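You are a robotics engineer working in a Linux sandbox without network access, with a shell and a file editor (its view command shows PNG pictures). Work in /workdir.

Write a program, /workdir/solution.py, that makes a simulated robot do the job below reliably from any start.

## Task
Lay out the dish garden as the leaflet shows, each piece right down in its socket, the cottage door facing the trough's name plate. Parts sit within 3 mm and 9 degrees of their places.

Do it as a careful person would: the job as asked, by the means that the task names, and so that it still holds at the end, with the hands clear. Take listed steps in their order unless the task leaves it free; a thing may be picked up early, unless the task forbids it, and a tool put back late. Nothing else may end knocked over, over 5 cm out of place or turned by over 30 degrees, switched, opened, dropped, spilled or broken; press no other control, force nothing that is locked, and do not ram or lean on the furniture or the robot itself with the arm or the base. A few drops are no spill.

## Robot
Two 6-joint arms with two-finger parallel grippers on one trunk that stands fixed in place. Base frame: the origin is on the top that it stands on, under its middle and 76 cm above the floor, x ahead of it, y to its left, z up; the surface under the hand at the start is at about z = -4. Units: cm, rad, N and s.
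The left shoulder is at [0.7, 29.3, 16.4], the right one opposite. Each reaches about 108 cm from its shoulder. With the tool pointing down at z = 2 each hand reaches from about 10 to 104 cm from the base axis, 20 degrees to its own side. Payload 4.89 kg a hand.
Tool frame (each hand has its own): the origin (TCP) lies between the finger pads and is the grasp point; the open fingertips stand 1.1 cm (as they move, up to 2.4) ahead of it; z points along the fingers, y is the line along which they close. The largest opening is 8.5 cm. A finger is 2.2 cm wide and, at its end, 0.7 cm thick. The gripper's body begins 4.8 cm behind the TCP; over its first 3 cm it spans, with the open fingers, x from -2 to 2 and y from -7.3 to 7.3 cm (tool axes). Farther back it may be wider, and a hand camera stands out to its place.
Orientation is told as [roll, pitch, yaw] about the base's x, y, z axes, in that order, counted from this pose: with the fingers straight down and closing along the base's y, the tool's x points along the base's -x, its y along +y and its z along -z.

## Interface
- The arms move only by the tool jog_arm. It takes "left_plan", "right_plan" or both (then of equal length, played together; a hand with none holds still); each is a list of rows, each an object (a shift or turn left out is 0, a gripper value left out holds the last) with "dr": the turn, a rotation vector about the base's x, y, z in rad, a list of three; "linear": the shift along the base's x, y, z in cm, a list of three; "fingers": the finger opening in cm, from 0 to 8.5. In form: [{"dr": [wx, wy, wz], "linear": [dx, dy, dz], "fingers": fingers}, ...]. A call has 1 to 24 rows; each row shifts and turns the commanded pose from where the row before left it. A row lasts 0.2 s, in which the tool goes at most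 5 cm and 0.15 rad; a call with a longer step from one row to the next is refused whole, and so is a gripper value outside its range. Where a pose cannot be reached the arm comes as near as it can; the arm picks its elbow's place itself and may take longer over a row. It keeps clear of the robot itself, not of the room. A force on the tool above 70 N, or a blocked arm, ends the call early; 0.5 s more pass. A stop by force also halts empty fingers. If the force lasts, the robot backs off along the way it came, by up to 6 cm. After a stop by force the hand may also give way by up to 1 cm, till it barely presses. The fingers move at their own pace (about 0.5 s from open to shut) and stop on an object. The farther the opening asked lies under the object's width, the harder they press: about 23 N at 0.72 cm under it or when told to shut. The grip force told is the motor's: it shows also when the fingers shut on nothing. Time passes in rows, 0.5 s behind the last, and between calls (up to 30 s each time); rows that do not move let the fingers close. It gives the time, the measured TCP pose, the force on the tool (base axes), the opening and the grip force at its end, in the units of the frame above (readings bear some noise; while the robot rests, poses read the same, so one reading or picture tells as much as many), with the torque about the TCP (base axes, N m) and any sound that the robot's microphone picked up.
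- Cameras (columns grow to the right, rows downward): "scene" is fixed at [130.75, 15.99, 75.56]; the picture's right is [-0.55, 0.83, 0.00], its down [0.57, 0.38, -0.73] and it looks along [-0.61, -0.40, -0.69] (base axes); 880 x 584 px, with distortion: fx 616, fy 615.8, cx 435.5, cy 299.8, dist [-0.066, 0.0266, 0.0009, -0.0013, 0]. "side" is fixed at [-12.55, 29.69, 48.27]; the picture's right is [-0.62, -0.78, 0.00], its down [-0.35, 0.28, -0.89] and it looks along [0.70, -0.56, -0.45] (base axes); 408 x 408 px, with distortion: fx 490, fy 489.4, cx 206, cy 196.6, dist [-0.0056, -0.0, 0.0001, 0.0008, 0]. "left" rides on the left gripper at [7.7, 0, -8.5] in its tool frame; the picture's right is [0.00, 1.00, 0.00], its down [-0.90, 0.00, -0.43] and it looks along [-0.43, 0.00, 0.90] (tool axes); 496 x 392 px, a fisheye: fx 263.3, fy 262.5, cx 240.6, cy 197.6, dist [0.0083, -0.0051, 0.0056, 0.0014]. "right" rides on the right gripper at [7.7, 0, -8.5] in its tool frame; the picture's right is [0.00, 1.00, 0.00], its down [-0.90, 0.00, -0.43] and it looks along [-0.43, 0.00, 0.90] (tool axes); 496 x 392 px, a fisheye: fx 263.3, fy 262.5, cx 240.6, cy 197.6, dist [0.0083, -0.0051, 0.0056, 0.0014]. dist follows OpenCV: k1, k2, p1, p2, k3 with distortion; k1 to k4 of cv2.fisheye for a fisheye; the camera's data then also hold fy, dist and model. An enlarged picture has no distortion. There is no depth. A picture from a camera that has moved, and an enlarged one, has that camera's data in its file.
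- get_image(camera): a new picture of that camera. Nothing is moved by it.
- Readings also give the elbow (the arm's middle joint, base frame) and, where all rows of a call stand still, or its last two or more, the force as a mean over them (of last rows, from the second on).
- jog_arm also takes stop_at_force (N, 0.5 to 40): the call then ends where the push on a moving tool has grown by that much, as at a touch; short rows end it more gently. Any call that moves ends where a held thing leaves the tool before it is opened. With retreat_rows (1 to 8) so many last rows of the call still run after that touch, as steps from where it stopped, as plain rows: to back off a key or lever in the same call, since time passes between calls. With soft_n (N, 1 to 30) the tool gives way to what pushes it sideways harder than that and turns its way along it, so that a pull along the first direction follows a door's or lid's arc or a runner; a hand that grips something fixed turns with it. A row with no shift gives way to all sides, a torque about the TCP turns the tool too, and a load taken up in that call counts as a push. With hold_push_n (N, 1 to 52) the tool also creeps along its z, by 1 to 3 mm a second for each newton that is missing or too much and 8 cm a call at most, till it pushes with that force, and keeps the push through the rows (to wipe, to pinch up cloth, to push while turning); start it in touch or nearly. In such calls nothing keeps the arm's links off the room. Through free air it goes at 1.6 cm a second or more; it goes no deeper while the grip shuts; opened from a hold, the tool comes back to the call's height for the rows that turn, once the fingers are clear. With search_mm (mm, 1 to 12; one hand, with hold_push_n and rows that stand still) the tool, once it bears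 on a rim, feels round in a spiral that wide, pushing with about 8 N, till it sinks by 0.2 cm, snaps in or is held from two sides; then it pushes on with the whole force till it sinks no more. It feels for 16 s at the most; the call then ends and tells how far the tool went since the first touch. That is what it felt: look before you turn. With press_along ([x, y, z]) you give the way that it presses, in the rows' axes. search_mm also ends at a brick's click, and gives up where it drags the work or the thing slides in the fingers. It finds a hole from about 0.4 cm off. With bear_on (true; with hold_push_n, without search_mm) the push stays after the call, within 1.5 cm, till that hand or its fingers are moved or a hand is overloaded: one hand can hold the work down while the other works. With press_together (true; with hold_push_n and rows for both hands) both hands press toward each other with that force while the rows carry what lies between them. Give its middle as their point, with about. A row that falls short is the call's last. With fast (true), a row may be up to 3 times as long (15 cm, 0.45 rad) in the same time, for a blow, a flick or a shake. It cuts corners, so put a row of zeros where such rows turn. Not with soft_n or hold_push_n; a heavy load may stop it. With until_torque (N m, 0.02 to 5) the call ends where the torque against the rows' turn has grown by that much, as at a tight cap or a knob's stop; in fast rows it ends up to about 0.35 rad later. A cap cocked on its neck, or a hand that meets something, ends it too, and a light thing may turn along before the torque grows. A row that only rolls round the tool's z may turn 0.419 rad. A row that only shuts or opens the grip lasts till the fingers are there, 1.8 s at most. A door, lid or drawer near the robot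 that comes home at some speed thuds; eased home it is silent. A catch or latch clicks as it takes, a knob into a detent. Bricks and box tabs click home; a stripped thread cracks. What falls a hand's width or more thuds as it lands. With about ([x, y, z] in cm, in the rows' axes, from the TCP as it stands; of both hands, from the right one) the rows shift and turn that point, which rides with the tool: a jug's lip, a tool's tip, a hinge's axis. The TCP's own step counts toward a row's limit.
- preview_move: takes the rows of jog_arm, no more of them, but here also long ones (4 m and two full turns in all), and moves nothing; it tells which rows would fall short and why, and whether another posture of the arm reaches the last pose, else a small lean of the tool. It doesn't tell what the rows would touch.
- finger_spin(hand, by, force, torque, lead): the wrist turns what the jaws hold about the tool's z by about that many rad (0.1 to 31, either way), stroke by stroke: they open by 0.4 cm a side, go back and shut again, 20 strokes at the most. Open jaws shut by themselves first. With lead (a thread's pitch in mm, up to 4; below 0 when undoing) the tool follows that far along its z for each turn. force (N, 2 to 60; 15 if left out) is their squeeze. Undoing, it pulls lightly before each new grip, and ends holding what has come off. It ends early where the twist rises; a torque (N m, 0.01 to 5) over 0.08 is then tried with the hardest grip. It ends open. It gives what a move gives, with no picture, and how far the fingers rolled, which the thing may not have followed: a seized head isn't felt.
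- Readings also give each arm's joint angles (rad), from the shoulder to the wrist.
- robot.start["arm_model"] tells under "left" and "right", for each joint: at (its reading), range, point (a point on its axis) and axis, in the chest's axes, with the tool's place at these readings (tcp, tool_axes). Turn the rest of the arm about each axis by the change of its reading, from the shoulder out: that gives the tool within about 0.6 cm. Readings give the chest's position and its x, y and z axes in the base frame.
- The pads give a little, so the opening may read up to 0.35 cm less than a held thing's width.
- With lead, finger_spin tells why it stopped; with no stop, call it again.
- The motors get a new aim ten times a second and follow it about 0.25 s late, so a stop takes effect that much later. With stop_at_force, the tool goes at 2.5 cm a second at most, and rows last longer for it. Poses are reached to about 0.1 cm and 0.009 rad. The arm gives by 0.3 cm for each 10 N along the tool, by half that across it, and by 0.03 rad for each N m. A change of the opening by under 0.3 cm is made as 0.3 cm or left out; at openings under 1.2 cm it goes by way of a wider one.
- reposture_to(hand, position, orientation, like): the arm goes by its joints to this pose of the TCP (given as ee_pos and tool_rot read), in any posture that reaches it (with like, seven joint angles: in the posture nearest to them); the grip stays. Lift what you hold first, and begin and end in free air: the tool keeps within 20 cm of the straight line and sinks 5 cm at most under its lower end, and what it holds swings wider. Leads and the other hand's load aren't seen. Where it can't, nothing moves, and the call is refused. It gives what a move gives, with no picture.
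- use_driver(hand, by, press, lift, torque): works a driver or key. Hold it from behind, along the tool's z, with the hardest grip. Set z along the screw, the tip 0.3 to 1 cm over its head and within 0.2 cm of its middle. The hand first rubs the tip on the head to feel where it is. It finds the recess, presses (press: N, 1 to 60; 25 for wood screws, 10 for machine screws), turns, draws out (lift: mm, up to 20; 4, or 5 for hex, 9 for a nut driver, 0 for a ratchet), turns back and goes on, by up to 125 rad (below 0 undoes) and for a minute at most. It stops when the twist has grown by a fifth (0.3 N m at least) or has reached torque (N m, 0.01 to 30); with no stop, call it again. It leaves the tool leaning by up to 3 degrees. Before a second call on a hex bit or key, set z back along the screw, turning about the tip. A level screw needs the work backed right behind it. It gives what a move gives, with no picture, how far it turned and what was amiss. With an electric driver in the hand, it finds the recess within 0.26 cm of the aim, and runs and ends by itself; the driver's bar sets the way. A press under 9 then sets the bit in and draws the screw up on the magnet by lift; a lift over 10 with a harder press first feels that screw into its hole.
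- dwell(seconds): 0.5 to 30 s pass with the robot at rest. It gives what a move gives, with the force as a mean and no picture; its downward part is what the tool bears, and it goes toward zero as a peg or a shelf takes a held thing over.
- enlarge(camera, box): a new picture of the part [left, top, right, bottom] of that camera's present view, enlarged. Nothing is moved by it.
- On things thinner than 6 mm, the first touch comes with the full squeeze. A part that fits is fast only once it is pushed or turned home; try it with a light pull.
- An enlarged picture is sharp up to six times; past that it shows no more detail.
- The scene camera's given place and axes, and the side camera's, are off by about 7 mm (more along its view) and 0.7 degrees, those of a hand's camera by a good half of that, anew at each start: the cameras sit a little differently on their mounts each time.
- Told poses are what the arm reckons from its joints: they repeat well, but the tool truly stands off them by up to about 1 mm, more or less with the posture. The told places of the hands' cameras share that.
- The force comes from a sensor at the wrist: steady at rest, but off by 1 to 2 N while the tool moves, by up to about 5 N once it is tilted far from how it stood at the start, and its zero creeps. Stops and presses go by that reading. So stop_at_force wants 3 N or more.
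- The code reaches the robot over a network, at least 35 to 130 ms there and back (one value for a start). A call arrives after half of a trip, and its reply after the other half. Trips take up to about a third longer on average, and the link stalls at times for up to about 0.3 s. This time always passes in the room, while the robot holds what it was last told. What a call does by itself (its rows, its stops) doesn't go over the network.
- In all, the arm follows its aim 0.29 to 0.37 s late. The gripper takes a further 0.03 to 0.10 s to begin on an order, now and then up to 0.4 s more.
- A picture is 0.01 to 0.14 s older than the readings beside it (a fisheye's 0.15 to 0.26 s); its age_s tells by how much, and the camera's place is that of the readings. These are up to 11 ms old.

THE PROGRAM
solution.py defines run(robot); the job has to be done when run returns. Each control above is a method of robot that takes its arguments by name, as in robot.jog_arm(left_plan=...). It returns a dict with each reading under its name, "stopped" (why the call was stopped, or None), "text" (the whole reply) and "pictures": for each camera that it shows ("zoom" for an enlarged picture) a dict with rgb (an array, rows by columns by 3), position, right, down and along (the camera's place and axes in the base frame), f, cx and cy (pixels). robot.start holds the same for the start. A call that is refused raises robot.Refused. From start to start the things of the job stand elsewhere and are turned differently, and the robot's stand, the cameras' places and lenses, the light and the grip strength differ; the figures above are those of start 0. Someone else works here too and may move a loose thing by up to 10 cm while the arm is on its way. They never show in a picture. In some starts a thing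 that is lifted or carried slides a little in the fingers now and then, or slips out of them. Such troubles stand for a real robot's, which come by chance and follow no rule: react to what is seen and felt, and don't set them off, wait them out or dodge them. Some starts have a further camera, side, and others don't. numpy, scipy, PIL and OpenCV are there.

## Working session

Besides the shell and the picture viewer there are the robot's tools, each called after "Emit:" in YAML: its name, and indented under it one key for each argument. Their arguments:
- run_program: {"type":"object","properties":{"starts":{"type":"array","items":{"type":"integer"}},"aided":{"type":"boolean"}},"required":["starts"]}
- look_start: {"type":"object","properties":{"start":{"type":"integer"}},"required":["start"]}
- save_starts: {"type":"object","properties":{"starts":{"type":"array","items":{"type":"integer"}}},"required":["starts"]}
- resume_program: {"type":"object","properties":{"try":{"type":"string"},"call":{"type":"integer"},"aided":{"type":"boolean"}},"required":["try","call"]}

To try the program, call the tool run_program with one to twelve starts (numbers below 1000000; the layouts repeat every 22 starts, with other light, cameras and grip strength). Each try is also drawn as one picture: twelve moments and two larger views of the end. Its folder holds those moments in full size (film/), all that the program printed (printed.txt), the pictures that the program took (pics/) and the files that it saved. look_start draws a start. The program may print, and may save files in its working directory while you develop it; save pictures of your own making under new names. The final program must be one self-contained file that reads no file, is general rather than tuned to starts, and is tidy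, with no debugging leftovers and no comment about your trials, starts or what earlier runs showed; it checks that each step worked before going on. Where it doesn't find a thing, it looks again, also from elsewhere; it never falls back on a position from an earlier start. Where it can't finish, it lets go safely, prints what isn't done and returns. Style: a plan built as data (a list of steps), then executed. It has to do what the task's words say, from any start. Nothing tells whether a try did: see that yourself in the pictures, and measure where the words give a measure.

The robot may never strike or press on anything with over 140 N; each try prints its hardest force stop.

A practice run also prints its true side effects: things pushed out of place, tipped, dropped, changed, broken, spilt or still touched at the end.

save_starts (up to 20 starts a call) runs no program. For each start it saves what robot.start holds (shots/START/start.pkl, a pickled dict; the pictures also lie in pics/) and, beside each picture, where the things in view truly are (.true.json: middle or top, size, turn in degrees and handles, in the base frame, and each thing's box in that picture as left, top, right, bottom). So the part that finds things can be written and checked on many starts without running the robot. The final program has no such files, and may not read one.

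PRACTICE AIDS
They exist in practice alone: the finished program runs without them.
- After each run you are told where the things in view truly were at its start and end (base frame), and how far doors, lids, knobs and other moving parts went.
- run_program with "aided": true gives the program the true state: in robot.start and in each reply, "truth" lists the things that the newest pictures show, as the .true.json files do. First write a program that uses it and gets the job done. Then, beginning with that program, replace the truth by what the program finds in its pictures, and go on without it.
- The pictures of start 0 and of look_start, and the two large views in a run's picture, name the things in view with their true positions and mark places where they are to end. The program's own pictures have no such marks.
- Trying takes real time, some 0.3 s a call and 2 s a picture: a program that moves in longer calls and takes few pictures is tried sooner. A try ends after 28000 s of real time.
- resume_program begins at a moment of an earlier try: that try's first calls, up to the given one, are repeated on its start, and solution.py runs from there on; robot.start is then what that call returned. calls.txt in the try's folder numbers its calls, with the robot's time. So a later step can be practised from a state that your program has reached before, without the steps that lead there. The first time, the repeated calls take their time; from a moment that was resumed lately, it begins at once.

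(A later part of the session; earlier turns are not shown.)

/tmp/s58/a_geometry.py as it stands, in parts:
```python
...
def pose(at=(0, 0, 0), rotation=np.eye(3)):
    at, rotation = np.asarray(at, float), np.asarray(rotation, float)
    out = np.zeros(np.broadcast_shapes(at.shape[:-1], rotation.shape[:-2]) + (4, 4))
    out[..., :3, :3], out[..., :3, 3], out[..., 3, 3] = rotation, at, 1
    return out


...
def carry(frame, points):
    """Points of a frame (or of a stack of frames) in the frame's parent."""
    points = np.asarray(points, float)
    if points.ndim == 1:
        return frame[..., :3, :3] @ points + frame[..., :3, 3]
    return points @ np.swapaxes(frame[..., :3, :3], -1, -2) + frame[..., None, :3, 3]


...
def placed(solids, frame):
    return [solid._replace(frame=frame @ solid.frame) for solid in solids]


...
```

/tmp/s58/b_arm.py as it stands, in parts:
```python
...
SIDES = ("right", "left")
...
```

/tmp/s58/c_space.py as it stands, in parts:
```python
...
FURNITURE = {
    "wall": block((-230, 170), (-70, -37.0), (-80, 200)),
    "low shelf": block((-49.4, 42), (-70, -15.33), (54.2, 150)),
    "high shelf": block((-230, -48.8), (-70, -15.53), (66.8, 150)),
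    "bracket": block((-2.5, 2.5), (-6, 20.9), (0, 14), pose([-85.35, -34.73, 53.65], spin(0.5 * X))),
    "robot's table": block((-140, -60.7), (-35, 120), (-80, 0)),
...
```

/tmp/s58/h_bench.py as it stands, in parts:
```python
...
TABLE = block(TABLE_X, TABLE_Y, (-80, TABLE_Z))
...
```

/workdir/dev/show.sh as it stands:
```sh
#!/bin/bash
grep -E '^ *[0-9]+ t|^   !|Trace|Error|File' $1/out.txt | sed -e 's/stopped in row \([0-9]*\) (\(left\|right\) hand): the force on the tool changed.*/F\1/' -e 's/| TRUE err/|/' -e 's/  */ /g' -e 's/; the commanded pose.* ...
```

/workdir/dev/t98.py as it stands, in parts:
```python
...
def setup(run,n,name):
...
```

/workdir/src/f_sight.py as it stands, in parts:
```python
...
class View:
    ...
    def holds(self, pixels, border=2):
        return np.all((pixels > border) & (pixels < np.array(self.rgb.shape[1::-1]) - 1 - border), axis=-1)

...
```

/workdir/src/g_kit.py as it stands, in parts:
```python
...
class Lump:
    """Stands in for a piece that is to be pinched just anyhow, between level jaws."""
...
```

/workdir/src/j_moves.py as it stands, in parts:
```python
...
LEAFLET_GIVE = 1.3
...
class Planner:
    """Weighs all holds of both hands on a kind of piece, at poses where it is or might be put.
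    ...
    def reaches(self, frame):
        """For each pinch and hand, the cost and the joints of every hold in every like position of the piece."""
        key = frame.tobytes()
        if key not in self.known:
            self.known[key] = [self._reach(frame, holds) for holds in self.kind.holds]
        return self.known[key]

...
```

```bash
cd /workdir; python - <<'E'
import glob,cv2,numpy as np,os
for i in range(1000,1020):
    print(i,[int(np.median(cv2.imread(f'/workdir/shots/{i}/pics/000_{c}.png'))) for c in ('scene','left','right','side')],end='; ')
E
echo; cat src/j_moves.py; cat src/c_space.py
```

```text
1000 [123, 117, 144, 96]; 1001 [91, 111, 117, 90]; 1002 [96, 94, 135, 96]; 1003 [107, 110, 93, 80]; 1004 [95, 102, 123, 94]; 1005 [87, 95, 105, 100]; 1006 [123, 126, 115, 101]; 1007 [87, 83, 100, 81]; 1008 [94, 107, 101, 118]; 1009 [97, 100, 105, 99]; 1010 [112, 117, 102, 98]; 1011 [90, 95, 109, 79]; 1012 [103, 91, 92, 75]; 1013 [89, 98, 105, 89]; 1014 [94, 104, 114, 85]; 1015 [111, 103, 106, 85]; 1016 [117, 107, 141, 102]; 1017 [116, 138, 135, 98]; 1018 [109, 107, 133, 90]; 1019 [97, 107, 103, 90]; 
# ---------------------------------------------------------------- choosing how to take a piece and where to put it

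# `take` is the tool's pose at the piece, `put` its pose where the piece is set down. A move's `purpose` is
# to seat the piece, to stage it on the open table for a better hold, or to fetch it there by any pinch.
Move = namedtuple("Move", "cost side pinch take put postures purpose")
NO_MOVE = Move(np.inf, *[None] * 6)
Reach = namedtuple("Reach", "costs low high")
STAGE_AIMS = [(-14, 25), (-30, 26), (2, 25)]
GOOD_MOVE, STAGING_COST = 4.0, 1.5
# The leaflet is light and loose. Where there is no other way to a piece, the forearm may brush it back this far.
LEAFLET_GIVE = 1.3


def top_of(solid):
    return solid.frame[2, 3] + np.abs(solid.frame[2, :3]) @ solid.half


def tall_solids(pieces):
    return [solid for piece in pieces for solid in placed(piece.kind.bulk, piece.frame) if top_of(solid) > CLUTTER_TOP]


def ceiling_at(space, point):
    """The height above which a hand or its load is free to travel near a point."""
    tops = [top_of(solid) for solid in space.tall if np.linalg.norm((solid.frame[:3, 3] - point)[:2]) < 8]
    return max([CLUTTER_TOP] + tops) + MARGIN + 0.2


def raised(space, tools, balls):
    """Tool poses lifted straight up, till these balls that ride on the tool are free to travel."""
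    lowest = (carry(tools, balls[:, :3])[..., 2] - balls[:, 3]).min(-1)
    ceiling = ceiling_at(space, tools.reshape(-1, 4, 4)[0, :3, 3])
    return shifted(tools, np.maximum(ceiling - lowest, 2.0)[..., None] * Z)


def loaded_hand_balls(kind, pinch, grip):
    """The balls of a hand and of the piece that it holds; `grip` is the piece's pose in the tool's frame."""
    return np.vstack([coarse_hand_balls(pinch.width), [*carry(grip, kind.shape.middle), kind.shape.radius - 0.6]])


def squared(kind, frame):
    """The frame of a round piece turned about its own axis so that its y is level."""
    if kind.repeats or tilt_of(frame) < 0.01:
        return frame
    return frame @ pose(rotation=spin(np.arctan2(frame[2, 1], frame[2, 0]) * Z))


def shortfall(room, least, enough):
    """A cost that is 0 from `enough` on, grows to 1 at `least`, and is infinite below."""
    return np.where(room < least, np.inf, np.clip((enough - room) / (enough - least), 0, 1))


def cheapest(moves):
    return min([NO_MOVE, *moves], key=lambda move: move.cost)


class Planner:
    """Weighs all holds of both hands on a kind of piece, at poses where it is or might be put.

    `shunned` lists the moves that have failed; holds like theirs cost more.
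    """

    def __init__(self, space, kind, others, shunned):
        self.space, self.kind, self.others, self.shunned = space, kind, others, shunned
        self.ground = placed([TABLE], space.room) + placed(TRAY, space.trough)
        self.things = space.furniture() + [solid for other in others for drop in (0, 1.5)
                                           for solid in placed(other.kind.bulk, shifted(other.frame, -drop * Z))]
        self.known = {}

    def reaches(self, frame):
        """For each pinch and hand, the cost and the joints of every hold in every like position of the piece."""
        key = frame.tobytes()
            self.known[key] = [self._reach(frame, holds) for holds in self.kind.holds]

    def _reach(self, frame, holds):
        tools = (frame @ self.kind.same @ holds.tools[:, None]).reshape(-1, 4, 4)
        middle, pinch = carry(frame, self.kind.body.middle), holds.pinch
        tilts = angle_between(tools[:, :3, 2], -Z)
        sight = unit(carry(tools, CAMERA_IN_TOOL[:3, 3]) - middle)
        costs = np.where(tilts < 75 * DEG, 0.4 * tilts ** 2 + 0.25 * sight[:, 2] ** 2 + np.abs(tools[:, 2, 1]), np.inf)
        high = raised(self.space, tools, coarse_hand_balls(pinch.span))
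        clear = ceiling_at(self.space, middle) - carry(frame, self.kind.shape.corners)[:, 2].min()
        high[:, 2, 3] = np.maximum(high[:, 2, 3], tools[:, 2, 3] + clear)
        joints = {side: self._joints(side, tools, high, np.isfinite(costs)) for side in SIDES}
        costs[np.isnan(joints["left"][0, :, 0]) & np.isnan(joints["right"][0, :, 0])] = np.inf
        corners = np.array([[x, sign * (pinch.width / 2 + y), fingertip(pinch.width), 0]
                            for x in (-PAD_HALF, PAD_HALF) for y in (0, 0.6) for sign in (-1, 1)])
        hand = np.vstack([hand_balls(pinch.span), LINK_BALLS[4]])
        for solids, balls, least, enough in ((self.ground, corners, 0.01, 0.3), (self.ground, hand, 0.12, 0.4),
                                             (self.things, hand, 0.25, 1.2)):
            live = np.flatnonzero(np.isfinite(costs))
            solids = [solid for solid in solids if distance_to([solid], middle, 30.0) < 30]
            gaps = distance_to(solids, carry(tools[live], balls[:, :3]), 6.0) - balls[:, 3]
            costs[live] += 0.7 * shortfall(gaps.min(1), least, enough)
        shape = (len(holds.tools), len(self.kind.same))
        return {side: Reach((costs + self._arm_costs(side, q, np.isfinite(costs))).reshape(shape),
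                            *np.nan_to_num(q).reshape(2, *shape, 6)) for side, q in joints.items()}

    @staticmethod
    def _joints(side, low, high, wanted):
        """The joints at the low and the high poses; not a number where the arm can't go from one to the other."""
        joints = np.full((2, len(low), 6), np.nan)
        (below, low_ok), (above, high_ok) = joints_for(side, low[wanted]), joints_for(side, high[wanted])
        steady = (joint_distance(below, above) < 50) & (np.minimum(wrist_reach(below), wrist_reach(above)) > 9)
        good = low_ok & high_ok & steady
        joints[:, np.flatnonzero(wanted)[good]] = below[good], above[good]
        return joints

    def _arm_costs(self, side, joints, wanted):
        costs = np.where(wanted & np.isfinite(joints[0, :, 0]), 0, np.inf)
        for postures, least in zip(joints, (-MARGIN, 0)):
            live = np.flatnonzero(np.isfinite(costs))
            if len(live):
                q = postures[live]
                room = self.space.working_room(side, q)
                costs[live] += (0.2 * shortfall(room, least, 3.0) + 1.5 * np.maximum(-room, 0)
                                + 0.3 * shortfall(np.minimum(q - JOINT_LOW, JOINT_HIGH - q).min(1), 0, 0.25))
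        return costs

    def hop(self, start, end, purpose):
        """The cheapest move of the piece from one pose to another."""
        best, same = NO_MOVE, self.kind.same
        for holds, here, there in zip(self.kind.holds, self.reaches(start), self.reaches(end)):
            for side in SIDES:
                first, second, rows = here[side], there[side], np.arange(len(holds.tools))
                taking = first.costs + joint_distance(first.high, self.space.postures[side]) / 300
                for failed in self.shunned:
                    taking += 2.0 * (failed.side == side) * (joint_distance(first.low, failed.postures[1]) < 12)
                i = taking.argmin(1)
                leaving = second.costs + joint_distance(second.high, first.high[rows, i][:, None]) / 300
                j = leaving.argmin(1)
                costs = holds.costs + taking[rows, i] + leaving[rows, j]
                for k in np.argsort(costs)[:8]:
                    if costs[k] < best.cost:
                        a, b = (k, i[k]), (k, j[k])
                        postures = np.array([first.high[a], first.low[a], second.high[b], second.low[b]])
                        take, put = start @ same[i[k]] @ holds.tools[k], end @ same[j[k]] @ holds.tools[k]
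                        cost = costs[k] + self._detour(side, postures)
                        best = cheapest([best, Move(cost, side, holds.pinch, take, put, postures, purpose)])
        return best

    def _detour(self, side, postures):
        """A cost for the way from taking to putting, by how far the straight move would cut into the furniture."""
        return np.clip(-self.space.link_room(side, np.linspace(postures[0], postures[2], 9)).min() / 7, 0, 1.5)

    @cached_property
    def stage_spots(self):
        """Free spots on the open table, where a piece can be set down to be taken anew."""
        offsets = level_grid((-6, 6), (-2, 8), 0, 2.0).reshape(-1, 3)
        grids = [carry(self.space.room, offsets + [*aim, TABLE_Z]) for aim in STAGE_AIMS]
        return [grid[np.argmax(distance_to(self.things, grid + 1.5 * Z, 8.0) - 0.05 * np.linalg.norm(offsets, axis=1))]
                for grid in grids]

    def stagings(self, spot, upright):
        """Poses in which the piece stands, or lies, at a spot."""
        if upright:
            turns = spin(np.outer(np.arange(0, 180, 45) * DEG if self.kind.repeats else [0], Z))
        else:
            sides = spin(np.pi / 2 * Y) @ spin(np.outer([0, np.pi / 2] if self.kind.repeats in (1, 2) else [0], Z))
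            turns = (spin(np.outer(np.arange(0, 360, 45) * DEG, Z))[:, None] @ sides).reshape(-1, 3, 3)
        return [pose(spot - (self.kind.body.corners @ turn[2]).min() * Z, turn) for turn in turns]

    def way(self, start, goal, lying=True):
        """The first move of the cheapest way to the goal, by way of lying and standing on the open table if need be."""
        best = self.hop(start, goal, "seat")
        for upright in (True, False)[:1 + lying]:
            for spot in self.stage_spots:
                if best.cost < (GOOD_MOVE if best.purpose == "seat" else 2 * GOOD_MOVE + STAGING_COST):
                    return best
                for stage in self.stagings(spot, upright):
                    move = self.hop(start, stage, "stage")
                    if move.cost < best.cost:
                        onward = self.hop(stage, goal, "seat") if upright else self.way(stage, goal, False)
                        best = cheapest([best, move._replace(cost=move.cost + STAGING_COST + onward.cost)])
        return best

    def fetch(self, frame):
        """A move that pinches the piece from any side, however it lies, and takes it to the open table."""
        corners = carry(frame, self.kind.body.corners)
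        middle = np.array([*carry(frame, self.kind.body.middle)[:2], corners[:, 2].min()])
        spread = np.linalg.norm(carry(frame, self.kind.shape.corners)[:, :2] - middle[:2], axis=1).max()
        size = np.ptp(self.kind.body.corners, axis=0).min(), np.ptp(corners[:, 2]), min(2 * spread + 0.6, WIDEST)
        bare = copy(self.space)
        bare.clutter = TABLE
        bare.tall = self.ground[1:] + [solid for other in self.others for solid in placed(other.kind.bulk, other.frame)]
        for step, give in ((10, 0), (2.5, 0), (2.5, LEAFLET_GIVE)):
            bare.fixtures = {**FURNITURE, "leaflet": placed([FURNITURE["leaflet"]], pose(-give * Y))[0]}
            planner = copy(self)
            planner.space, planner.kind, planner.known = bare, Lump(*size, step), {}
            move = cheapest(planner.hop(pose(middle, spin(turn * DEG * Z)), pose(self.stage_spots[0]), "fetch")
                            for turn in np.arange(0, 15, min(step, 5)))
            if move.side:
                break
        return move

    def toward(self, frame, goal):
        move = self.way(squared(self.kind, frame), goal)
        for turn in (5, 10):
            if move.cost > 2 * GOOD_MOVE + STAGING_COST and not self.kind.repeats and tilt_of(frame) < 0.1:
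                move = cheapest([move, self.way(frame @ pose(rotation=spin(turn * DEG * Z)), goal, False)])
        return move if move.side else self.fetch(frame)

    def aside(self, frame):
        """A move that takes the piece to the open table as it is."""
        lowest = (self.kind.body.corners @ frame[2, :3]).min()
        move = cheapest(self.hop(frame, pose(spot - lowest * Z, frame[:3, :3]), "stage") for spot in self.stage_spots)
        return move if move.side else self.fetch(frame)

    def has_room(self, side, tool, opening):
        """Whether the hand can be at this pose, or all but."""
        q, reachable = joints_for(side, tool)
        balls = hand_balls(opening)
        gaps = distance_to(self.ground + self.things, carry(tool, balls[:, :3])) - balls[:, 3]
        return reachable[0] and gaps.min() > -0.35 and self.space.link_room(side, q)[0] > -MARGIN - 0.3

    def parking(self, side, tool):
        """The nearest posture from which the tool, leaning as it does, can come down on a free spot of the table."""
        tools = np.array([pose([*spot[:2], tool[2, 3]], spin(yaw * DEG * Z) @ tool[:3, :3])
                          for spot in self.stage_spots for yaw in range(0, 360, 20)])
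        low = tools.copy()
        low[:, 2, 3] = TABLE_Z + 2
        joints = self._joints(side, low, tools, np.full(len(tools), True))
        travel = joint_distance(np.nan_to_num(joints[1]), self.space.postures[side])
        costs = self._arm_costs(side, joints, True) + travel / 300
        if np.isinf(costs.min()):
            raise Setback("no free spot is in reach")
        return joints[1, costs.argmin()]

    def is_passable(self, move, frame):
        """Whether the arm finds its ways for a move, with the other arm at rest."""
        space, side = copy(self.space), move.side
        space.postures = {**RESTS, side: self.space.postures[side]}
        space.riding = {**self.space.riding, side: coarse_hand_balls(move.pinch.span)}
        if not space.route(side, move.postures[0], 80):
            return False
        space.postures[side], space.loaded = move.postures[0], side
        space.riding[side] = loaded_hand_balls(self.kind, move.pinch, inv(move.take) @ frame)
        return bool(space.route(side, move.postures[2], 80))

    def best(self, frame, goal=None):
        """The best passable move toward a goal, or just out of the way."""
        for _ in range(6):
            move = self.aside(frame) if goal is None else self.toward(frame, goal)
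            if not move.side or self.is_passable(move, frame):
                return move
            self.shunned.append(move)
        return NO_MOVE
# ---------------------------------------------------------------- the room and ways through it

# The trough's frame has its origin under the trough's middle at z = 0, and its y points to the name plate.
# The trough and its board can slide; the room's frame is where the trough's frame is first seen.
TABLE_Z, BOARD_Z, MOSS_Z = -4.0, -2.8, 0.6
TABLE_X, TABLE_Y = (-58.4, 32.1), (-37.0, 43.4)
BOARD_X, BOARD_Y = (-52.2, 26.5), (-15.9, 15.9)
TROUGH_X, TROUGH_Y, TROUGH_TOP = (-13.9, 13.9), (-9.4, 9.4), 1.0
FURNITURE = {
    "wall": block((-230, 170), (-70, -37.0), (-80, 200)),
    "low shelf": block((-49.4, 42), (-70, -15.33), (54.2, 150)),
    "high shelf": block((-230, -48.8), (-70, -15.53), (66.8, 150)),
    "bracket": block((-2.5, 2.5), (-6, 20.9), (0, 14), pose([-85.35, -34.73, 53.65], spin(0.5 * X))),
    "robot's table": block((-140, -60.7), (-35, 120), (-80, 0)),
    "things behind the robot": block((-140, -91), (-35, 120), (0, 28)),
    "counter": block((34.5, 100), (-40, 26), (-80, 10.7)),
    "things on the counter": block((37, 100), (-40, 30), (5, 17)),
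    "leaflet": block((-33.3, 8.8), (0, 30.5), (0, 8), pose([0, -15.9, -4], spin(2.085 * X))),
    "leaflet stand": block((-33.3, 8.8), (-37, -23.6), (-4, 9)),
}
CLUTTER_TOP = 3.6
CLUTTER = block(TABLE_X, TABLE_Y, (-80, CLUTTER_TOP))
OVER_TABLE = block((TABLE_X[0] + 2, TABLE_X[1] - 2), (TABLE_Y[0], TABLE_Y[1] - 4), (-80, 20))
# The right elbow passes under the wall bracket only folded and swung toward the wall.
ELBOW_GATE = np.array([
    [-0.25, -0.60, 2.70, 2.75, 1.2, 0], [-0.52, -0.40, 2.76, 3.30, 1.0, 0], [-0.63, -0.29, 2.76, 3.75, 1.0, 0],
    [-0.65, -0.20, 2.76, 3.85, 1.0, 0], [-0.56, -0.11, 2.76, 3.85, 1.0, 0], [-0.30, 0.00, 2.70, 3.70, 1.0, 0],
    [0.15, 0.08, 2.35, 2.75, 1.3, 0],
])
RESTS = {"right": np.array([0.9, 0.4, 0.7, 1.6, 1.57, 0]), "left": np.array([-0.6, -0.2, 2.0, 1.8, 1.57, 0])}
RAISING = np.array([0, -0.5, -0.5, -1, 0, 0])
SCATTER = np.array([0.4, 0.25, 0.35, 0.5, 0.3, 0.3])
MARGIN, ARM_MARGIN = 0.7, 3.0


class Space:
    """Knows what stands where, and finds joint paths that keep clear of it."""

    def __init__(self):
        self.room, self.trough = np.eye(4), np.eye(4)
        self.postures = {}
        self.riding = {side: coarse_hand_balls(WIDEST) for side in SIDES}
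        self.loaded = None
        self.fixtures, self.clutter, self.tall = {}, CLUTTER, []
        self.random = np.random.default_rng(0)

    def furniture(self):
        return placed(self.fixtures.values(), self.room) + MAST

    def link_room(self, side, q, count=LINK_START[4]):
        """Room to spare between an arm's first `count` balls and all that stands about, and between hand and arm."""
        centres, radii = arm_balls(side, q, self.riding[side])
        first, hand, own = LINK_START[1], LINK_START[4] + 2, LINK_START[2] + 9
        solids = self.furniture() + placed([self.clutter], self.room) + self.tall
        gaps = distance_to(solids, centres[:, first:count], 5.0 + radii.max()) - radii[first:count]
        to_itself = ball_gaps(centres[:, hand:], radii[hand:], centres[:, :own], radii[:own])
        return np.minimum(gaps.min(1) - MARGIN, to_itself - 2 * MARGIN)

    def mate_room(self, side, q, mate_posture):
        mate = mate_of(side)
        own, other = arm_balls(side, q, self.riding[side]), arm_balls(mate, mate_posture, self.riding[mate])
        return ball_gaps(*own, *other) - ARM_MARGIN

    def working_room(self, side, q, count=LINK_START[4]):
        """Room to spare for an arm while the other one rests."""
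        return np.minimum(self.link_room(side, q, count), self.mate_room(side, q, RESTS[mate_of(side)]))

    def travel_room(self, side, q):
        """Room to spare for a whole arm, which travels above all that is on the table and keeps its load over it."""
        room = np.minimum(self.link_room(side, q, None), self.mate_room(side, q, self.postures[mate_of(side)]))
        if side == self.loaded:
            room = np.minimum(room, -distance_to(placed([OVER_TABLE], self.room), tool_at(side, q)[:, :3, 3]))
        return room

    def is_open(self, side, a, b, allowance=()):
        """Whether the straight joint move from a to b is clear.

        `allowance` lists (posture, lack) pairs: postures that are short of room already, from which
        the arm may move off as long as that gets no worse.
        """
        q = np.linspace(a, b, 2 + int(joint_distance(a, b) / 1.5))
        for part in (q[::5], q):
            room = self.travel_room(side, part)
            need = np.zeros(len(part))
            for posture, lack in allowance:
                need = np.minimum(need, lack - 0.1 + 0.04 * joint_distance(part, posture))
            if np.any(room < need) or np.any(wrist_reach(part) < 7):
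                return False
        return True

    def route(self, side, goal, effort=400):
        """Joint postures from the present one to the goal, joined by clear straight moves, or None."""
        start = self.postures[side]
        allowance = [(q, self.travel_room(side, q)[0]) for q in (start, goal)]
        allowance = [(q, lack) for q, lack in allowance if lack < 0]

        def is_open(a, b):
            return self.is_open(side, a, b, allowance)

        if is_open(start, goal):
            return [start, goal]
        path = self._swing_out(start, goal, is_open) or self._search(start, goal, is_open, effort)
        return path and self._shorten(path, is_open)

    @staticmethod
    def _swing_out(start, goal, is_open):
        """The shortest clear path of the usual shapes, which raise the hand and swing the turret out on their way."""
        def waypoints(shares, pan, rise):
            return [np.r_[max(q[0], pan), q[1:]] + rise * RAISING for q in start + np.outer(shares, goal - start)]

        paths = [[start, *waypoints(shares, pan, rise), goal]
                 for rise in (0, 0.05, 0.12, 0.25) for pan in (-2, *np.arange(0.15, 1, 0.1))
                 for shares in ([0.25], [0.5], [0.75], [0, 0.5], [0.25, 0.75], [0.5, 1], [0, 1])]
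        lengths = [joint_distance(np.array(path[1:]), np.array(path[:-1])).sum() for path in paths]
        for index in np.unique(np.round(lengths, 3), return_index=True)[1]:
            path = paths[index]
            if all(in_limits(q) and is_open(q, q) for q in path[1:-1]) and all(map(is_open, path, path[1:])):
                return path
        return None

    def _search(self, start, goal, is_open, effort):
        """Grows a tree of clear moves from each end until the two meet."""
        trees = [[start], [goal]], [[-1], [-1]]
        for attempt in range(effort):
            mine = attempt % 2
            aim = start + (goal - start) * self.random.uniform() + self.random.normal(size=6) * SCATTER
            aim = np.clip(aim, JOINT_LOW, JOINT_HIGH)
            for which in (mine, 1 - mine):
                nodes, parents = trees[0][which], trees[1][which]
                nearest = int(np.argmin(joint_distance(np.array(nodes), aim)))
                span = max(joint_distance(nodes[nearest], aim), 1e-6)
                reach = [share for share in (1.0, 12 / span, 4 / span) if share <= 1]
                tip = next((q for q in (nodes[nearest] + share * (aim - nodes[nearest]) for share in reach)
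                            if is_open(nodes[nearest], q)), None)
                if tip is None:
                    break
                nodes.append(tip)
                parents.append(nearest)
                if which != mine and np.allclose(tip, aim):
                    halves = [self._branch(trees[0][k], trees[1][k]) for k in (0, 1)]
                    return halves[0][::-1] + halves[1][1:]
                aim = tip
        return None

    @staticmethod
    def _branch(nodes, parents):
        branch, index = [], len(nodes) - 1
        while index >= 0:
            branch.append(nodes[index])
            index = parents[index]
        return branch

    @staticmethod
    def _shorten(path, is_open):
        short, index = [path[0]], 0
        while index < len(path) - 1:
            index = next(k for k in range(len(path) - 1, index, -1) if k == index + 1 or is_open(path[index], path[k]))
            short.append(path[index])
        return short


def mate_of(side):
    return SIDES[1 - SIDES.index(side)]


def joint_distance(a, b):
    """Roughly how far the arm's parts travel between two postures."""
    return np.linalg.norm((a - b) * JOINT_WEIGHT, axis=-1)


def in_limits(q):
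    return bool(np.all((q > JOINT_LOW) & (q < JOINT_HIGH)))


def wrist_reach(q):
    """How far the wrist stands out from the turret; near zero the turret's angle is undefined."""
    lift, bend = q[..., 1], q[..., 1] + q[..., 2]
    return UPPER_ARM * np.sin(lift) + FOREARM * np.sin(bend) + WRIST_LINK * np.cos(bend - q[..., 3])


def tool_attitudes(yaws, tilts, headings):
    """Tool axes for every yaw, with the fingers leaning by every tilt toward every heading."""
    leans = [np.zeros(3)] + [tilt * np.array([np.sin(h), -np.cos(h), 0]) for tilt in tilts for h in headings]
    return (spin(leans)[:, None] @ spin(np.outer(yaws, Z))[None] @ TOOL_DOWN).reshape(-1, 3, 3)


VIEW_ATTITUDES = tool_attitudes(np.arange(-165, 180, 30) * DEG, np.array([20, 40, 55]) * DEG,
                                np.arange(0, 360, 45) * DEG)
VIEW_RAYS = unit([[np.tan(side), -np.tan(up), 1] for side in (-0.35, 0, 0.35) for up in (0.12, 0.42)])


def viewing_postures(space, side, target, direction, distance):
    """Clear postures in which the hand camera sees the target from about that direction, best first."""
    rays = carry(pose(rotation=CAMERA_IN_TOOL[:3, :3]), VIEW_RAYS)
    target_in_tool = CAMERA_IN_TOOL[:3, 3] + distance * rays
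    axes = np.repeat(VIEW_ATTITUDES, len(rays), axis=0)
    offsets = np.tile(target_in_tool, (len(VIEW_ATTITUDES), 1))
    tools = pose(target - (axes @ offsets[..., None])[..., 0], axes)
    q, reachable = joints_for(side, tools)
    eyes = carry(tools, CAMERA_IN_TOOL[:3, 3])
    miss = angle_between(eyes - target, direction)
    cost = miss + joint_distance(q, space.postures[side]) / 250
    order = np.flatnonzero(reachable & (miss < 0.6))
    order = order[np.argsort(cost[order])]
    for first in range(0, len(order), 40):
        batch = order[first:first + 40]
        for index in batch[space.working_room(side, q[batch], None) > 0.4]:
            sight = np.linspace(eyes[index], target, 16)[:-2]
            if distance_to(space.furniture(), sight).min() > 1.0:
                yield q[index]
```

```bash
cd /workdir; dev/show.sh runs/030_start30 170 | grep -n -B12 -A6 "no hand" | head -70; cat dev/t98.py
```

```text
95- 94 t799 c274 move beehive right fetch w2.60 cost 4.0 tilts 40/40 cam up tip-foot [-0.46 0.79 1.96] 
96- 95 t831 c278 confirm beehive q 0.88 foot [ 13.06 -17.98 -2.25] tilt 106.9 yaw -7 True | [ 0.02 -0.04 -0.05] tilt 106 yaw 178.0 foot -4.7
97- 96 t831 c278 move beehive right fetch w2.60 cost 5.7 tilts 35/35 cam up tip-foot [-0.36 0.83 1.88] 
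98- 97 t860 c282 gripped 0.00 2.60 [0.0, 0.7, -0.4] 
99- 98 t860 c282 SETBACK beehive the fingers closed on nothing 
100- 99 t866 c287 found beehive q 0.78 foot [ 10.94 -20.88 -2.15] tilt 106.3 yaw 31 | [ 0.1 -0.09 0.07] tilt 106 yaw -28.0 foot -5.0
101-100 t896 c297 study beehive q 0.82 foot [ 10.92 -20.94 -2.13] tilt 106.2 yaw 38 | [ 0.04 -0.13 0.1 ] tilt 106 yaw -28.0 foot -5.0
102-101 t896 c297 move red toadstool left stage w2.50 cost 0.7 tilts 20/20 cam low tip-foot [ 0.41 -0.24 1.73] 
103-102 t936 c301 confirm red toadstool q 0.86 foot [-18.86 10.53 -2.79] tilt 0.0 yaw 5 S True | [0.03 0.09 0.01] tilt 0 yaw 16.0 foot -2.8
104-103 t936 c301 move red toadstool left stage w2.50 cost 0.3 tilts 20/20 cam low tip-foot [ 0.41 -0.24 1.73] 
105-104 t953 c305 gripped 2.50 2.50 [0.4, -0.6, 0.2] 
106-105 t962 c311 sight red toadstool q 0.58 foot [-13.94 25.06 -2.57] tilt 0.5 yaw 19 moved [-0.01 0.06 0.1 ] 0.67 | [-0.03 0.1 0.03] tilt 0 yaw 31.0 foot -2.7
107:106 t970 c315 SETBACK beehive no hand can take it where it lies 
108-107 t1010 c329 study beehive q 0.81 foot [ 10.94 -20.9 -2.18] tilt 105.6 yaw 66 | [ 0.07 -0.1 0.07] tilt 106 yaw -28.0 foot -5.0
109:108 t1010 c329 SETBACK beehive no hand can take it where it lies 
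110-109 t1071 c341 study beehive q 0.81 foot [ 10.95 -20.94 -2.14] tilt 106.1 yaw 73 | [ 0.08 -0.14 0.1 ] tilt 106 yaw -28.0 foot -5.0
111:110 t1071 c341 SETBACK beehive no hand can take it where it lies 
112-111 t1117 c349 study beehive q 0.81 foot [ 10.94 -20.95 -2.15] tilt 106.1 yaw 67 | [ 0.06 -0.15 0.09] tilt 106 yaw -28.0 foot -5.0
113:112 t1117 c349 SETBACK beehive no hand can take it where it lies 
114-113 t1166 c358 study beehive q 0.80 foot [ 10.92 -20.96 -2.16] tilt 105.9 yaw 64 | [ 0.03 -0.15 0.08] tilt 106 yaw -28.0 foot -5.0
115:114 t1166 c358 SETBACK beehive no hand can take it where it lies 
116-115 t1198 c360 move bridge left seat w2.42 cost 1.3 tilts 20/20 cam low tip-foot [ 0.31 -0. 2.05] 
117-116 t1208 c364 confirm bridge q 0.75 foot [-33.96 13.24 -2.77] tilt 0.1 yaw 2 S True | [-0.06 0.09 0.03] tilt 0 yaw -178.0 foot -2.8
118-117 t1208 c364 move bridge left seat w2.42 cost 0.9 tilts 20/20 cam low tip-foot [ 0.31 -0. 2.05] 
119-118 t1217 c368 gripped 2.43 2.42 [0.3, -0.1, 0.4] 
120-119 t1227 c375 sight bridge q 0.55 foot [-2.74 1.21 1.44] tilt 0.5 yaw -1 moved [ 0.06 0.07 -0.01] 0.99 | [-0.03 0.05 0.04] tilt 1 yaw 180.0 foot 1.4 REG [('track', 0.92)
121-120 t1236 c378 touch [-0.02 -0.07 0.04] [0.8, -0.2, 0.7] True 
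--
196-195 t1719 c614 inspect cottage roof q 0.86 foot [ 8.75 -4.42 3.32] tilt 0.0 yaw 1 off [0.05 0.07 0.02] | [ 0.05 0.04 -0.03] tilt 0 yaw -180.0 foot 3.3
197-196 t1719 c614 inspect chimney q 0.73 foot [ 7.52 -4.43 5.03] tilt 0.8 yaw 1 off [0.02 0.09 0.03] | [ 0.02 -0.05 0.03] tilt 0 yaw 1.0 foot 5.0
198-197 t1719 c614 inspect bridge q 0.71 foot [-2.74 1.17 -0.52] tilt 1.4 yaw 2 off [0.03 0.01 0.08] | [0.03 0.06 0.08] tilt 0 yaw -179.0 foot -0.6
199-198 t1719 c614 inspect well q 0.66 foot [ 4.7 1.71 -0.13] tilt 0.3 yaw 0 off [-0.01 0. 0.07] | [-0.01 -0.04 0.02] tilt 0 yaw 0.0 foot -0.2
200-199 t1719 c614 inspect yellow toadstool q 0.73 foot [-5.52 6.17 -0.4 ] tilt 1.1 yaw 0 off [ 0.05 -0.02 0.2 ] | [0.04 0.03 0.2 ] tilt 0 yaw 173.0 foot -0.6
201-200 t1719 c614 inspect red toadstool q 0.79 foot [11.06 1.56 -0.46] tilt 2.2 yaw 0 off [0.05 0.07 0.14] | [0.05 0.03 0.14] tilt 0 yaw 25.0 foot -0.6
202-201 t1719 c614 inspect fence q 0.72 foot [ 3.84 6.65 -0.53] tilt 0.2 yaw -0 off [0.05 0.04 0.07] | [-0.06 0.1 0.07] tilt 0 yaw 180.0 foot -0.6
203-202 t1719 c614 inspect fence q 0.73 foot [10.04 6.63 -0.56] tilt 0.1 yaw 1 off [0.05 0.02 0.04] | [0.04 0.09 0.04] tilt 0 yaw 1.0 foot -0.6
204-203 t1719 c614 inspect lantern post q 0.80 foot [-10.08 5.77 -0.46] tilt 1.6 yaw 0 off [0.03 0.04 0.14] | [0.02 0.08 0.09] tilt 0 yaw 128.0 foot -0.6
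205-204 t1719 c614 inspect firebox q 0.44 foot [-10.12 5.83 3.09] tilt 0.2 yaw 0 off [-0.02 0.04 0.09] | [0.08 0.08 0.09] tilt 0 yaw -80.0 foot 3.0
206-205 t1719 c614 inspect lantern roof q 0.82 foot [-10.13 5.73 4.89] tilt 0.7 yaw -0 off [-0.04 -0.05 0.09] | [ 0.06 -0.01 0.09] tilt 0 yaw 30.0 foot 4.8
207-206 t1762 c627 study beehive q 0.81 foot [ 10.96 -20.94 -2.09] tilt 106.3 yaw 67 | [ 0.07 -0.13 0.14] tilt 106 yaw -28.0 foot -5.0
208:207 t1762 c627 SETBACK beehive no hand can take it where it lies 
209-208 t1809 c635 study beehive q 0.80 foot [ 10.99 -20.93 -2.13] tilt 106.0 yaw 65 | [ 0.1 -0.12 0.11] tilt 106 yaw -28.0 foot -5.0
210:209 t1809 c635 SETBACK beehive no hand can take it where it lies 
211-210 t1858 c644 study beehive q 0.81 foot [ 10.92 -20.97 -2.16] tilt 106.2 yaw 40 | [ 0.04 -0.16 0.07] tilt 106 yaw -28.0 foot -5.0
212:211 t1858 c644 SETBACK beehive no hand can take it where it lies 
213-212 t1906 c653 study beehive q 0.82 foot [ 10.93 -20.96 -2.16] tilt 106.2 yaw 35 | [ 0.05 -0.16 0.07] tilt 106 yaw -28.0 foot -5.0
214:213 t1906 c653 SETBACK beehive no hand can take it where it lies 
215-214 t1955 c662 study beehive q 0.81 foot [ 10.93 -20.99 -2.16] tilt 106.4 yaw 46 | [ 0.05 -0.18 0.07] tilt 106 yaw -28.0 foot -5.0
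216:215 t1955 c662 SETBACK beehive no hand can take it where it lies 
217-216 t2004 c671 study beehive q 0.80 foot [ 10.96 -20.95 -2.1 ] tilt 106.1 yaw 67 | [ 0.06 -0.13 0.13] tilt 106 yaw -28.0 foot -5.0
218:217 t2004 c671 SETBACK beehive no hand can take it where it lies 
219-218 t2055 c680 study beehive q 0.81 foot [ 10.94 -20.96 -2.16] tilt 106.6 yaw 65 | [ 0.06 -0.15 0.06] tilt 106 yaw -28.0 foot -5.0
220:219 t2055 c680 SETBACK beehive no hand can take it where it lies 
221-220 t2105 c689 study beehive q 0.81 foot [ 10.93 -20.95 -2.13] tilt 106.4 yaw 67 | [ 0.04 -0.13 0.09] tilt 106 yaw -28.0 foot -5.0
222:221 t2105 c689 SETBACK beehive no hand can take it where it lies 
223-222 t2156 c698 study beehive q 0.80 foot [ 11. -20.94 -2.06] tilt 106.3 yaw 69 | [ 0.1 -0.12 0.17] tilt 106 yaw -28.0 foot -5.0
224:223 t2156 c698 SETBACK beehive no hand can take it where it lies 
225-224 t2207 c707 study beehive q 0.80 foot [ 10.92 -20.97 -2.12] tilt 106.1 yaw 64 | [ 0.03 -0.16 0.11] tilt 106 yaw -28.0 foot -5.0
226:225 t2207 c707 SETBACK beehive no hand can take it where it lies 
227-226 t2258 c716 inspect echeveria q 0.82 foot [-10.74 -5.58 -0.63] tilt 0.2 yaw -0 off [ 0.06 0.02 -0.03] | [-0.03 -0.13 -0.03] tilt 0 yaw 139.0 foot -0.6 REG [('track', 0
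228-227 t2258 c716 inspect nerve plant q 0.82 foot [-5.92 -5.5 -0.6 ] tilt 0.5 yaw -0 off [ 0.06 -0. 0. ] | [ 0.16 0.05 -0.05] tilt 0 yaw 169.0 foot -0.6
229-228 t2258 c716 inspect fern q 0.80 foot [ 2.04 -5.5 -0.67] tilt 1.2 yaw 0 off [-0.03 -0. -0.07] | [ 0.07 0.05 -0.02] tilt 0 yaw 40.0 foot -0.6
230-229 t2258 c716 inspect cottage q 0.69 foot [ 8.68 -4.46 -0.19] tilt 0.8 yaw 0 off [-0. 0.05 0.01] | [0. 0.02 0.01] tilt 0 yaw -180.0 foot -0.2
231-230 t2258 c716 inspect cottage roof q 0.88 foot [ 8.74 -4.41 3.33] tilt 0.0 yaw 1 off [0.04 0.09 0.03] | [ 0.04 0.05 -0.02] tilt 0 yaw -180.0 foot 3.3
232-231 t2258 c716 inspect chimney q 0.78 foot [ 7.51 -4.38 5.02] tilt 0.4 yaw 0 off [0.01 0.12 0.02] | [ 0.01 -0.02 0.02] tilt 0 yaw 1.0 foot 5.0
233-232 t2258 c716 inspect bridge q 0.74 foot [-2.77 1.2 -0.52] tilt 0.9 yaw 1 off [0.01 0.03 0.08] | [0. 0.08 0.08] tilt 0 yaw -179.0 foot -0.6
234-233 t2258 c716 inspect well q 0.69 foot [ 4.68 1.73 -0.14] tilt 0.2 yaw 0 off [-0.03 0.02 0.06] | [-0.04 -0.02 0.01] tilt 0 yaw 0.0 foot -0.2
235-234 t2258 c716 inspect yellow toadstool q 0.77 foot [-5.51 6.15 -0.42] tilt 1.4 yaw 0 off [ 0.06 -0.01 0.18] | [0.05 0.04 0.18] tilt 0 yaw 173.0 foot -0.6
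236-235 t2258 c716 inspect red toadstool q 0.78 foot [11.03 1.55 -0.49] tilt 2.0 yaw 0 off [0.03 0.06 0.11] | [0.02 0.03 0.11] tilt 0 yaw 25.0 foot -0.6
237-236 t2258 c716 inspect fence q 0.75 foot [ 3.84 6.66 -0.56] tilt 0.4 yaw -0 off [0.04 0.05 0.04] | [-0.06 0.11 0.04] tilt 0 yaw 180.0 foot -0.6
from lib import *
import re
def cases(tags):
    out=[]
    for run in sorted(r for t in tags for r in glob.glob(f'/workdir/runs/{t}_*')):
        L=open(run+'/out.txt').read().splitlines()
        for a,b in zip(L,L[1:]):
            m=re.match(r' *(\d+) t\d+ c\d+ confirm (.*?) q ',a); c=re.search(r'move .* (fetch|stage|seat) .*cost ([\d.]+)',b)
            if m and c and (c[1]=='fetch' or float(c[2])>6.5): out.append((run[14:],int(m[1]),m[2]))
    return out
def setup(run,n,name):
    d=load_note(run,n); sp=d['space']; sp.postures={k:v.copy() for k,v in RESTS.items()}
    P=[Piece(KINDS[k],s,f,seated=st) for (k,f,st),s in zip(d['pieces'],LEAFLET)]
    p=min((p for p in P if p.kind.name==name and p.frame is not None),key=lambda p:np.linalg.norm(p.frame[:3,3]-d['frame'][:3,3])); p.frame=d['frame']
    oth=[o for o in P if o is not p and o.frame is not None]; sp.tall=tall_solids(oth)
    def place(p):
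        s=next((o for o in P if o.kind.name==p.step.on),None); return (place(s) if s else sp.trough)@pose(p.step.foot)
    early=not any(o.seated for o in P) and p is not P[0]
    return sp,p,oth,None if early else place(p)
def show(sp,p,m):
    if not m.side: return 'NONE'
    hb=hand_balls(m.pinch.span); leaf=(distance_to(sp.furniture(),carry(m.take,hb[:,:3]),9)-hb[:,3]).min()
    y=m.take[:3,1]; ext=np.ptp(carry(p.frame,p.kind.body.corners)@y)
    return f"{m.side[0]} {m.purpose} w{m.pinch.width:.1f}/{ext:.1f} c{m.cost:.1f} t{angle_between(m.take[:3,2],-Z)/DEG:.0f} hand {leaf:.1f} arm {sp.link_room(m.side,m.postures[:2]).min()+MARGIN:.1f}"
if __name__=='__main__':
    k=int(sys.argv[1])
    for run,n,name in cases(['024','025','030'])[k::2]:
        sp,p,oth,goal=setup(run,n,name); t0=time.time()
        m=Planner(sp,p.kind,oth,[]).best(p.frame,goal)
        print(f"L{int(run[9:])%22:02d} {run[9:]:>3} {n:3d} {name[:10]:10} {(p.middle-sp.room[:3,3])[:2].round(0)} {'early' if goal is None else ''}",show(sp,p,m),f'{time.time()-t0:.0f}s',flush=True)
```

```bash
cd /workdir; sed -n 60,188p src/g_kit.py; sed -n 1,120p src/b_arm.py | grep -n "def \|^[A-Z_]* =" ; cat dev/t99.py
```

```text
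        lathe("bore", [(0.43, -0.005), (0.43, 0.1)], sides=16)],
    "lantern roof": [
        lathe("slate", [(1.7, 0), (1.7, 0.8), (0.48, 1.62)]), lathe("slate", [(0.48, 1.62), (0.3, 2.2)], sides=16),
        lathe("bore", [(0.43, -0.005), (0.43, 0.1)], sides=16)],
}


# Two faces by which a piece can be pinched: the yaw of the closing line from the piece's y, the width
# between them, their half length and heights, and the opening with which the fingers come down past them.
Pinch = namedtuple("Pinch", "yaw width half zs span")
PLUG_PINCHES = [Pinch(0, 2.4, 0, (0.5, 2.86), 4.5)]
TOADSTOOL_PINCHES = [Pinch(0, 2.5, 0, (2.8, 3.3), 3.5), Pinch(0, 1.1, 0, (1.15, 1.8), 3.5)]
PINCHES = {
    "echeveria": PLUG_PINCHES, "nerve plant": PLUG_PINCHES, "fern": PLUG_PINCHES,
    "cottage": [Pinch(yaw, 3.6, 2.3, (0.3, 4.2), 4.7) for yaw in (0, 180)]
    + [Pinch(yaw, 4.6, 1.8, (0.3, 4.2), 5.7) for yaw in (90, 270)],
    "cottage roof": [Pinch(yaw, 4.4, 2.7, (0.7, 1.5), 5.5) for yaw in (0, 180)]
    + [Pinch(yaw, 5.4, 1.3, (0.7, 2.3), 6.5) for yaw in (90, 270)],
    "chimney": [Pinch(0, 1.4, 0.7, (2.0, 3.4), 2.5), Pinch(0, 1.0, 0.5, (0.2, 2.0), 2.5)],
    "beehive": [Pinch(0, 2.6, 0, (1.17, 1.96), 3.6), Pinch(0, 1.0, 0, (0.2, 1.17), 2.0)],
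    "bridge": [Pinch(0, 2.42, 1.5, (2.2, 3.6), 3.5), Pinch(90, 6.2, 1.1, (1.4, 3.0), 7.3)],
    "well": [Pinch(0, 2.6, 0, (0.9, 4.1), 3.7), Pinch(90, 3.0, 0.6, (4.0, 4.7), 4.1),
             Pinch(90, 2.6, 1.3, (0.25, 0.9), 4.1)],
    "yellow toadstool": TOADSTOOL_PINCHES, "red toadstool": TOADSTOOL_PINCHES,
    "fence": [Pinch(0, 0.44, 1.4, (1.5, 3.7), 2.0)] + [Pinch(90, 4.6, 0, zs, 5.6) for zs in ((0, 4.0), (3.2, 3.6))],
    "lantern post": [Pinch(0, 1.2, 0, (2.12, 3.6), 2.3), Pinch(0, 2.4, 0, (1.2, 1.73), 3.4)],
    "firebox": [Pinch(0, 2.3, 0, (0, 1.8), 3.3)],
    "lantern roof": [Pinch(0, 3.4, 0, (0, 0.8), 4.4)],
}
PAD_HALF, PAD_LENGTH = 1.1, 3.75
Holds = namedtuple("Holds", "pinch tools costs")


def holds_of(body, pinch, step=10):
    """Tool poses, in the piece's frame, in which the pads take that pinch, each with a cost.

    A hold costs more where it is infirm, and where the hand's camera would look along the piece and miss a tilt.
    """
    tip, middle = fingertip(pinch.width), np.array([0, 0, np.mean(pinch.zs)])
    axes = spin(np.outer(np.arange(180, -180, -step) * DEG, Y)) @ TOOL_DOWN
    on_pad = np.array([[x, 0, tip - bite] for x in (-0.6, 0, 0.6) for bite in (-0.4, 0, 0.25, 0.55, 0.9, 1.4)]
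                      + [[x, 0, tip - 0.2] for x in (-0.9, 0.9)])
    tools = (pose(middle, axes)[:, None] @ pose(-on_pad)).reshape(-1, 4, 4)
    face = np.array([[x, 0, z] for x in np.linspace(-pinch.half, pinch.half, 15) for z in np.linspace(*pinch.zs, 15)])
    x, _, z = np.moveaxis(carry(inv(tools), face), -1, 0)
    inside = np.clip(np.minimum(PAD_HALF - np.abs(x), PAD_LENGTH / 2 - np.abs(z - tip + PAD_LENGTH / 2)), 0, 0.6)
    cover, deepest = inside.sum(1) + 1e-9, inside.max(1)
    costs = (1 - cover / cover.max() + 0.4 * np.abs(inside @ face[:, 0]) / cover
             + np.interp(deepest, (0.2, 0.3, 0.6), (2.2, 0.6, 0))
             + np.interp(angle_between(carry(tools, CAMERA_IN_TOOL[:3, 3]) - middle, Z) / DEG, (12, 24), (0.8, 0)))
    tools = pose(rotation=spin(pinch.yaw * DEG * Z)) @ tools
    balls = np.vstack([hand_balls(pinch.width + 0.15)] + [
        chain([x, y, tip + 0.2, 0], [x, y, tip - PAD_LENGTH, 0], 9)
        for x in np.linspace(-1.3, 1.3, 7) for y in np.array([-1, 1]) * (pinch.width / 2 + 0.09)])
    tools, costs = tools[deepest > 0.19], costs[deepest > 0.19]
    free = np.array([np.all(body.distance(carry(tool, balls[:, :3])) > balls[:, 3]) for tool in tools])
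    return Holds(pinch, tools[free], costs[free])


def bulk_of(corners):
    """An upright drum or block round these corners, whichever is smaller."""
    low, high = corners.min(0), corners.max(0)
    middle = (low + high)[:2] / 2
    radius = np.linalg.norm(corners[:, :2] - middle, axis=1).max()
    if np.pi * radius ** 2 < np.prod((high - low)[:2]):
        return drum(radius, (low[2], high[2]), middle)
    return block(*zip(low, high))


class Kind:
    """A sort of piece: its shape, how often it repeats round its upright axis (0: round), and its telltale paint."""

    def __init__(self, name, repeats, mark):
        self.name, self.repeats, self.mark = name, repeats, PAINT_NAMES.index(mark)
        parts = PARTS[name]
        self.shape = Shape(parts, self.mark)
        self.body = Shape([part for part in parts if part.paint != "leaves"])
        self.leafy = len(self.body.parts) < len(parts)
        self.bulk = [bulk_of(part.corners) for part in parts] if len(parts) < 7 else [bulk_of(self.shape.corners)]
        self.same = pose(rotation=spin(np.outer(np.linspace(0, 2 * np.pi, repeats or 24, endpoint=False), Z)))

    @cached_property
    def holds(self):
        return [holds_of(self.body, pinch) for pinch in PINCHES[self.name]]

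    @cached_property
    def rests(self):
        """The directions, in its own frame, that can point up while the piece rests on level ground."""
        ups = []
        for shape in (self.body, self.shape):
            planes = ConvexHull(shape.corners).equations
            feet = self.body.middle - (planes[:, :3] @ self.body.middle + planes[:, 3])[:, None] * planes[:, :3]
            ups.append(-planes[(feet @ planes[:, :3].T + planes[:, 3]).max(1) < 0.05, :3])
        return np.vstack(ups)

    def yaws(self, step):
        return np.arange(0, 360 / self.repeats, step) * DEG if self.repeats else np.zeros(1)

    def upright(self):
        return spin(np.outer(self.yaws(15), Z))

    def look_alikes(self):
        """Turns about its middle after which the piece may look much the same."""
        turns = [np.pi * X] + [np.pi / 2 * Z, np.pi * Y] * (self.repeats in (1, 2))
        return [pose(self.shape.middle, spin(turn)) @ pose(-self.shape.middle) for turn in turns]

    def tumbled(self):
        """Rotations that cover all the ways in which the piece can lie."""
        leans = [spin(heading * Z) @ spin(tilt * DEG * Y) for tilt in (25, 50, 70, 90, 110, 135, 160, 180)
                 for heading in np.linspace(0, 2 * np.pi, int(1.5 + 15 * np.sin(tilt * DEG)), endpoint=False)]
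        return (np.array(leans)[:, None] @ spin(np.outer(self.yaws(30), Z))).reshape(-1, 3, 3)


class Lump:
    """Stands in for a piece that is to be pinched just anyhow, between level jaws."""

    def __init__(self, width, height, span, step):
        self.shape = self.body = Shape([lathe("wood", [(width / 2, 0), (width / 2, height)])])
        self.same = pose(rotation=spin(np.outer(np.arange(0, 360, 15) * DEG, Z)))
        self.holds = [holds_of(self.body, Pinch(0, width, 0, (0.35 * height, 0.55 * height), span), step)]


KINDS = {kind.name: kind for kind in (
    Kind("echeveria", 0, "teal"), Kind("nerve plant", 0, "pink"), Kind("fern", 0, "lime"),
    Kind("cottage", 1, "plaster"), Kind("cottage roof", 1, "brick"), Kind("chimney", 4, "stone"),
    Kind("beehive", 0, "straw"), Kind("bridge", 2, "rail"), Kind("well", 2, "stone"),
    Kind("yellow toadstool", 0, "yellow"), Kind("red toadstool", 0, "red"), Kind("fence", 2, "white"),
    Kind("lantern post", 0, "stone"), Kind("firebox", 0, "stone"), Kind("lantern roof", 0, "slate"),
)}
3:SIDES = ("right", "left")
4:MIRROR = {"right": np.eye(4), "left": np.diag([1.0, -1, 1, 1])}
5:TOOL_DOWN = np.diag([-1.0, 1, -1])
6:SHOULDER = np.array([6.0, -42.0, 16.41])
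8:JOINT_LOW = np.array([-1.2, -1.0, 0.10, -1.05, 0.40, -3.02])
9:JOINT_HIGH = np.array([1.7, 1.80, 2.768, 4.60, 2.74, 3.02])
10:JOINT_WEIGHT = np.array([70.0, 70, 45, 25, 25, 9])
11:CAMERA_IN_TOOL = pose([7.686, 0, -8.472], spin(-0.4449 * Y) @ spin(np.pi / 2 * Z))
12:WIDEST = 8.5
15:def link_frames(q):
26:def tool_at(side, q):
30:def joints_for(side, tools):
49:def chain(a, b, count):
54:LINK_BALLS = (
63:BODY_BALLS = np.vstack([
72:def fingertip(opening):
77:def finger_balls(opening):
91:def hand_balls(opening):
95:def coarse_hand_balls(opening):
104:def arm_balls(side, q, extra=np.zeros((0, 4))):
112:LINK_START = np.cumsum([0] + [len(balls) for balls in LINK_BALLS])
113:MAST = [block((-2, 2), (-2, 2), (0, 120)), block((-5, 6), (-5, 5), (0, 13))]
116:def ball_gaps(centres, radii, others, other_radii):
from t98 import *
for run,n,name in [('030_start30',k,'beehive') for k in map(int,sys.argv[1:])]:
    sp,p,oth,goal=setup(run,n,name); print(n,show(sp,p,Planner(sp,p.kind,oth,[]).best(p.frame,goal)),flush=True)
```

View /workdir/runs/030_start30/n100_study.jpg

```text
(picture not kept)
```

```bash
cd /workdir/dev; cat > t102.py <<'E'
from t98 import *
sp,p,oth,goal=setup('030_start30',100,'beehive'); R=sp.room
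print(p.middle-R[:3,3])
self=Planner(sp,p.kind,oth,[])
bare = copy(self.space); bare.clutter = TABLE
bare.tall = self.ground[1:] + [solid for other in self.others for solid in placed(other.kind.bulk, other.frame)]
for give in (0,LEAFLET_GIVE):
  bare.fixtures = {**FURNITURE, "leaflet": placed([FURNITURE["leaflet"]], pose(-give * Y))[0]}
  pl=copy(self); pl.space,pl.kind,pl.known=bare,Lump(0.4,2.5,0.5,5),{}
  print('give',give,len(pl.kind.holds[0].tools))
  for y in (-26,-24.5,-23,-21.5,-20,-18.5):
    row=[]
    for x in (10,11,12,13,14.5):
        r=pl.reaches(pose(carry(R,[x,y,-4])))[0]
        row.append(f"{min(r[s].costs.min() for s in SIDES):5.1f}")
    print(y,*row,flush=True)
E
time python t102.py
```

```text
[  9.85 -22.59  -2.7 ]
give 0 1110
-26   inf   inf   inf   inf   0.7
-24.5   inf   inf   0.8   0.8   0.4
-23   inf   1.0   0.4   0.4   0.3
-21.5   2.1   0.7   0.3   0.2   0.2
-20   1.3   0.4   0.2   0.2   0.2
-18.5   0.9   0.2   0.2   0.2   0.2
give 1.3 1110
-26   inf   inf   1.0   1.3   0.4
-24.5   inf   inf   0.7   0.4   0.3
-23   inf   0.9   0.4   0.3   0.2
-21.5   1.2   0.6   0.2   0.2   0.2
-20   0.9   0.2   0.2   0.2   0.2
-18.5   0.9   0.2   0.1   0.1   0.1
real	0m31.040s
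user	0m29.614s
sys	0m1.305s
```

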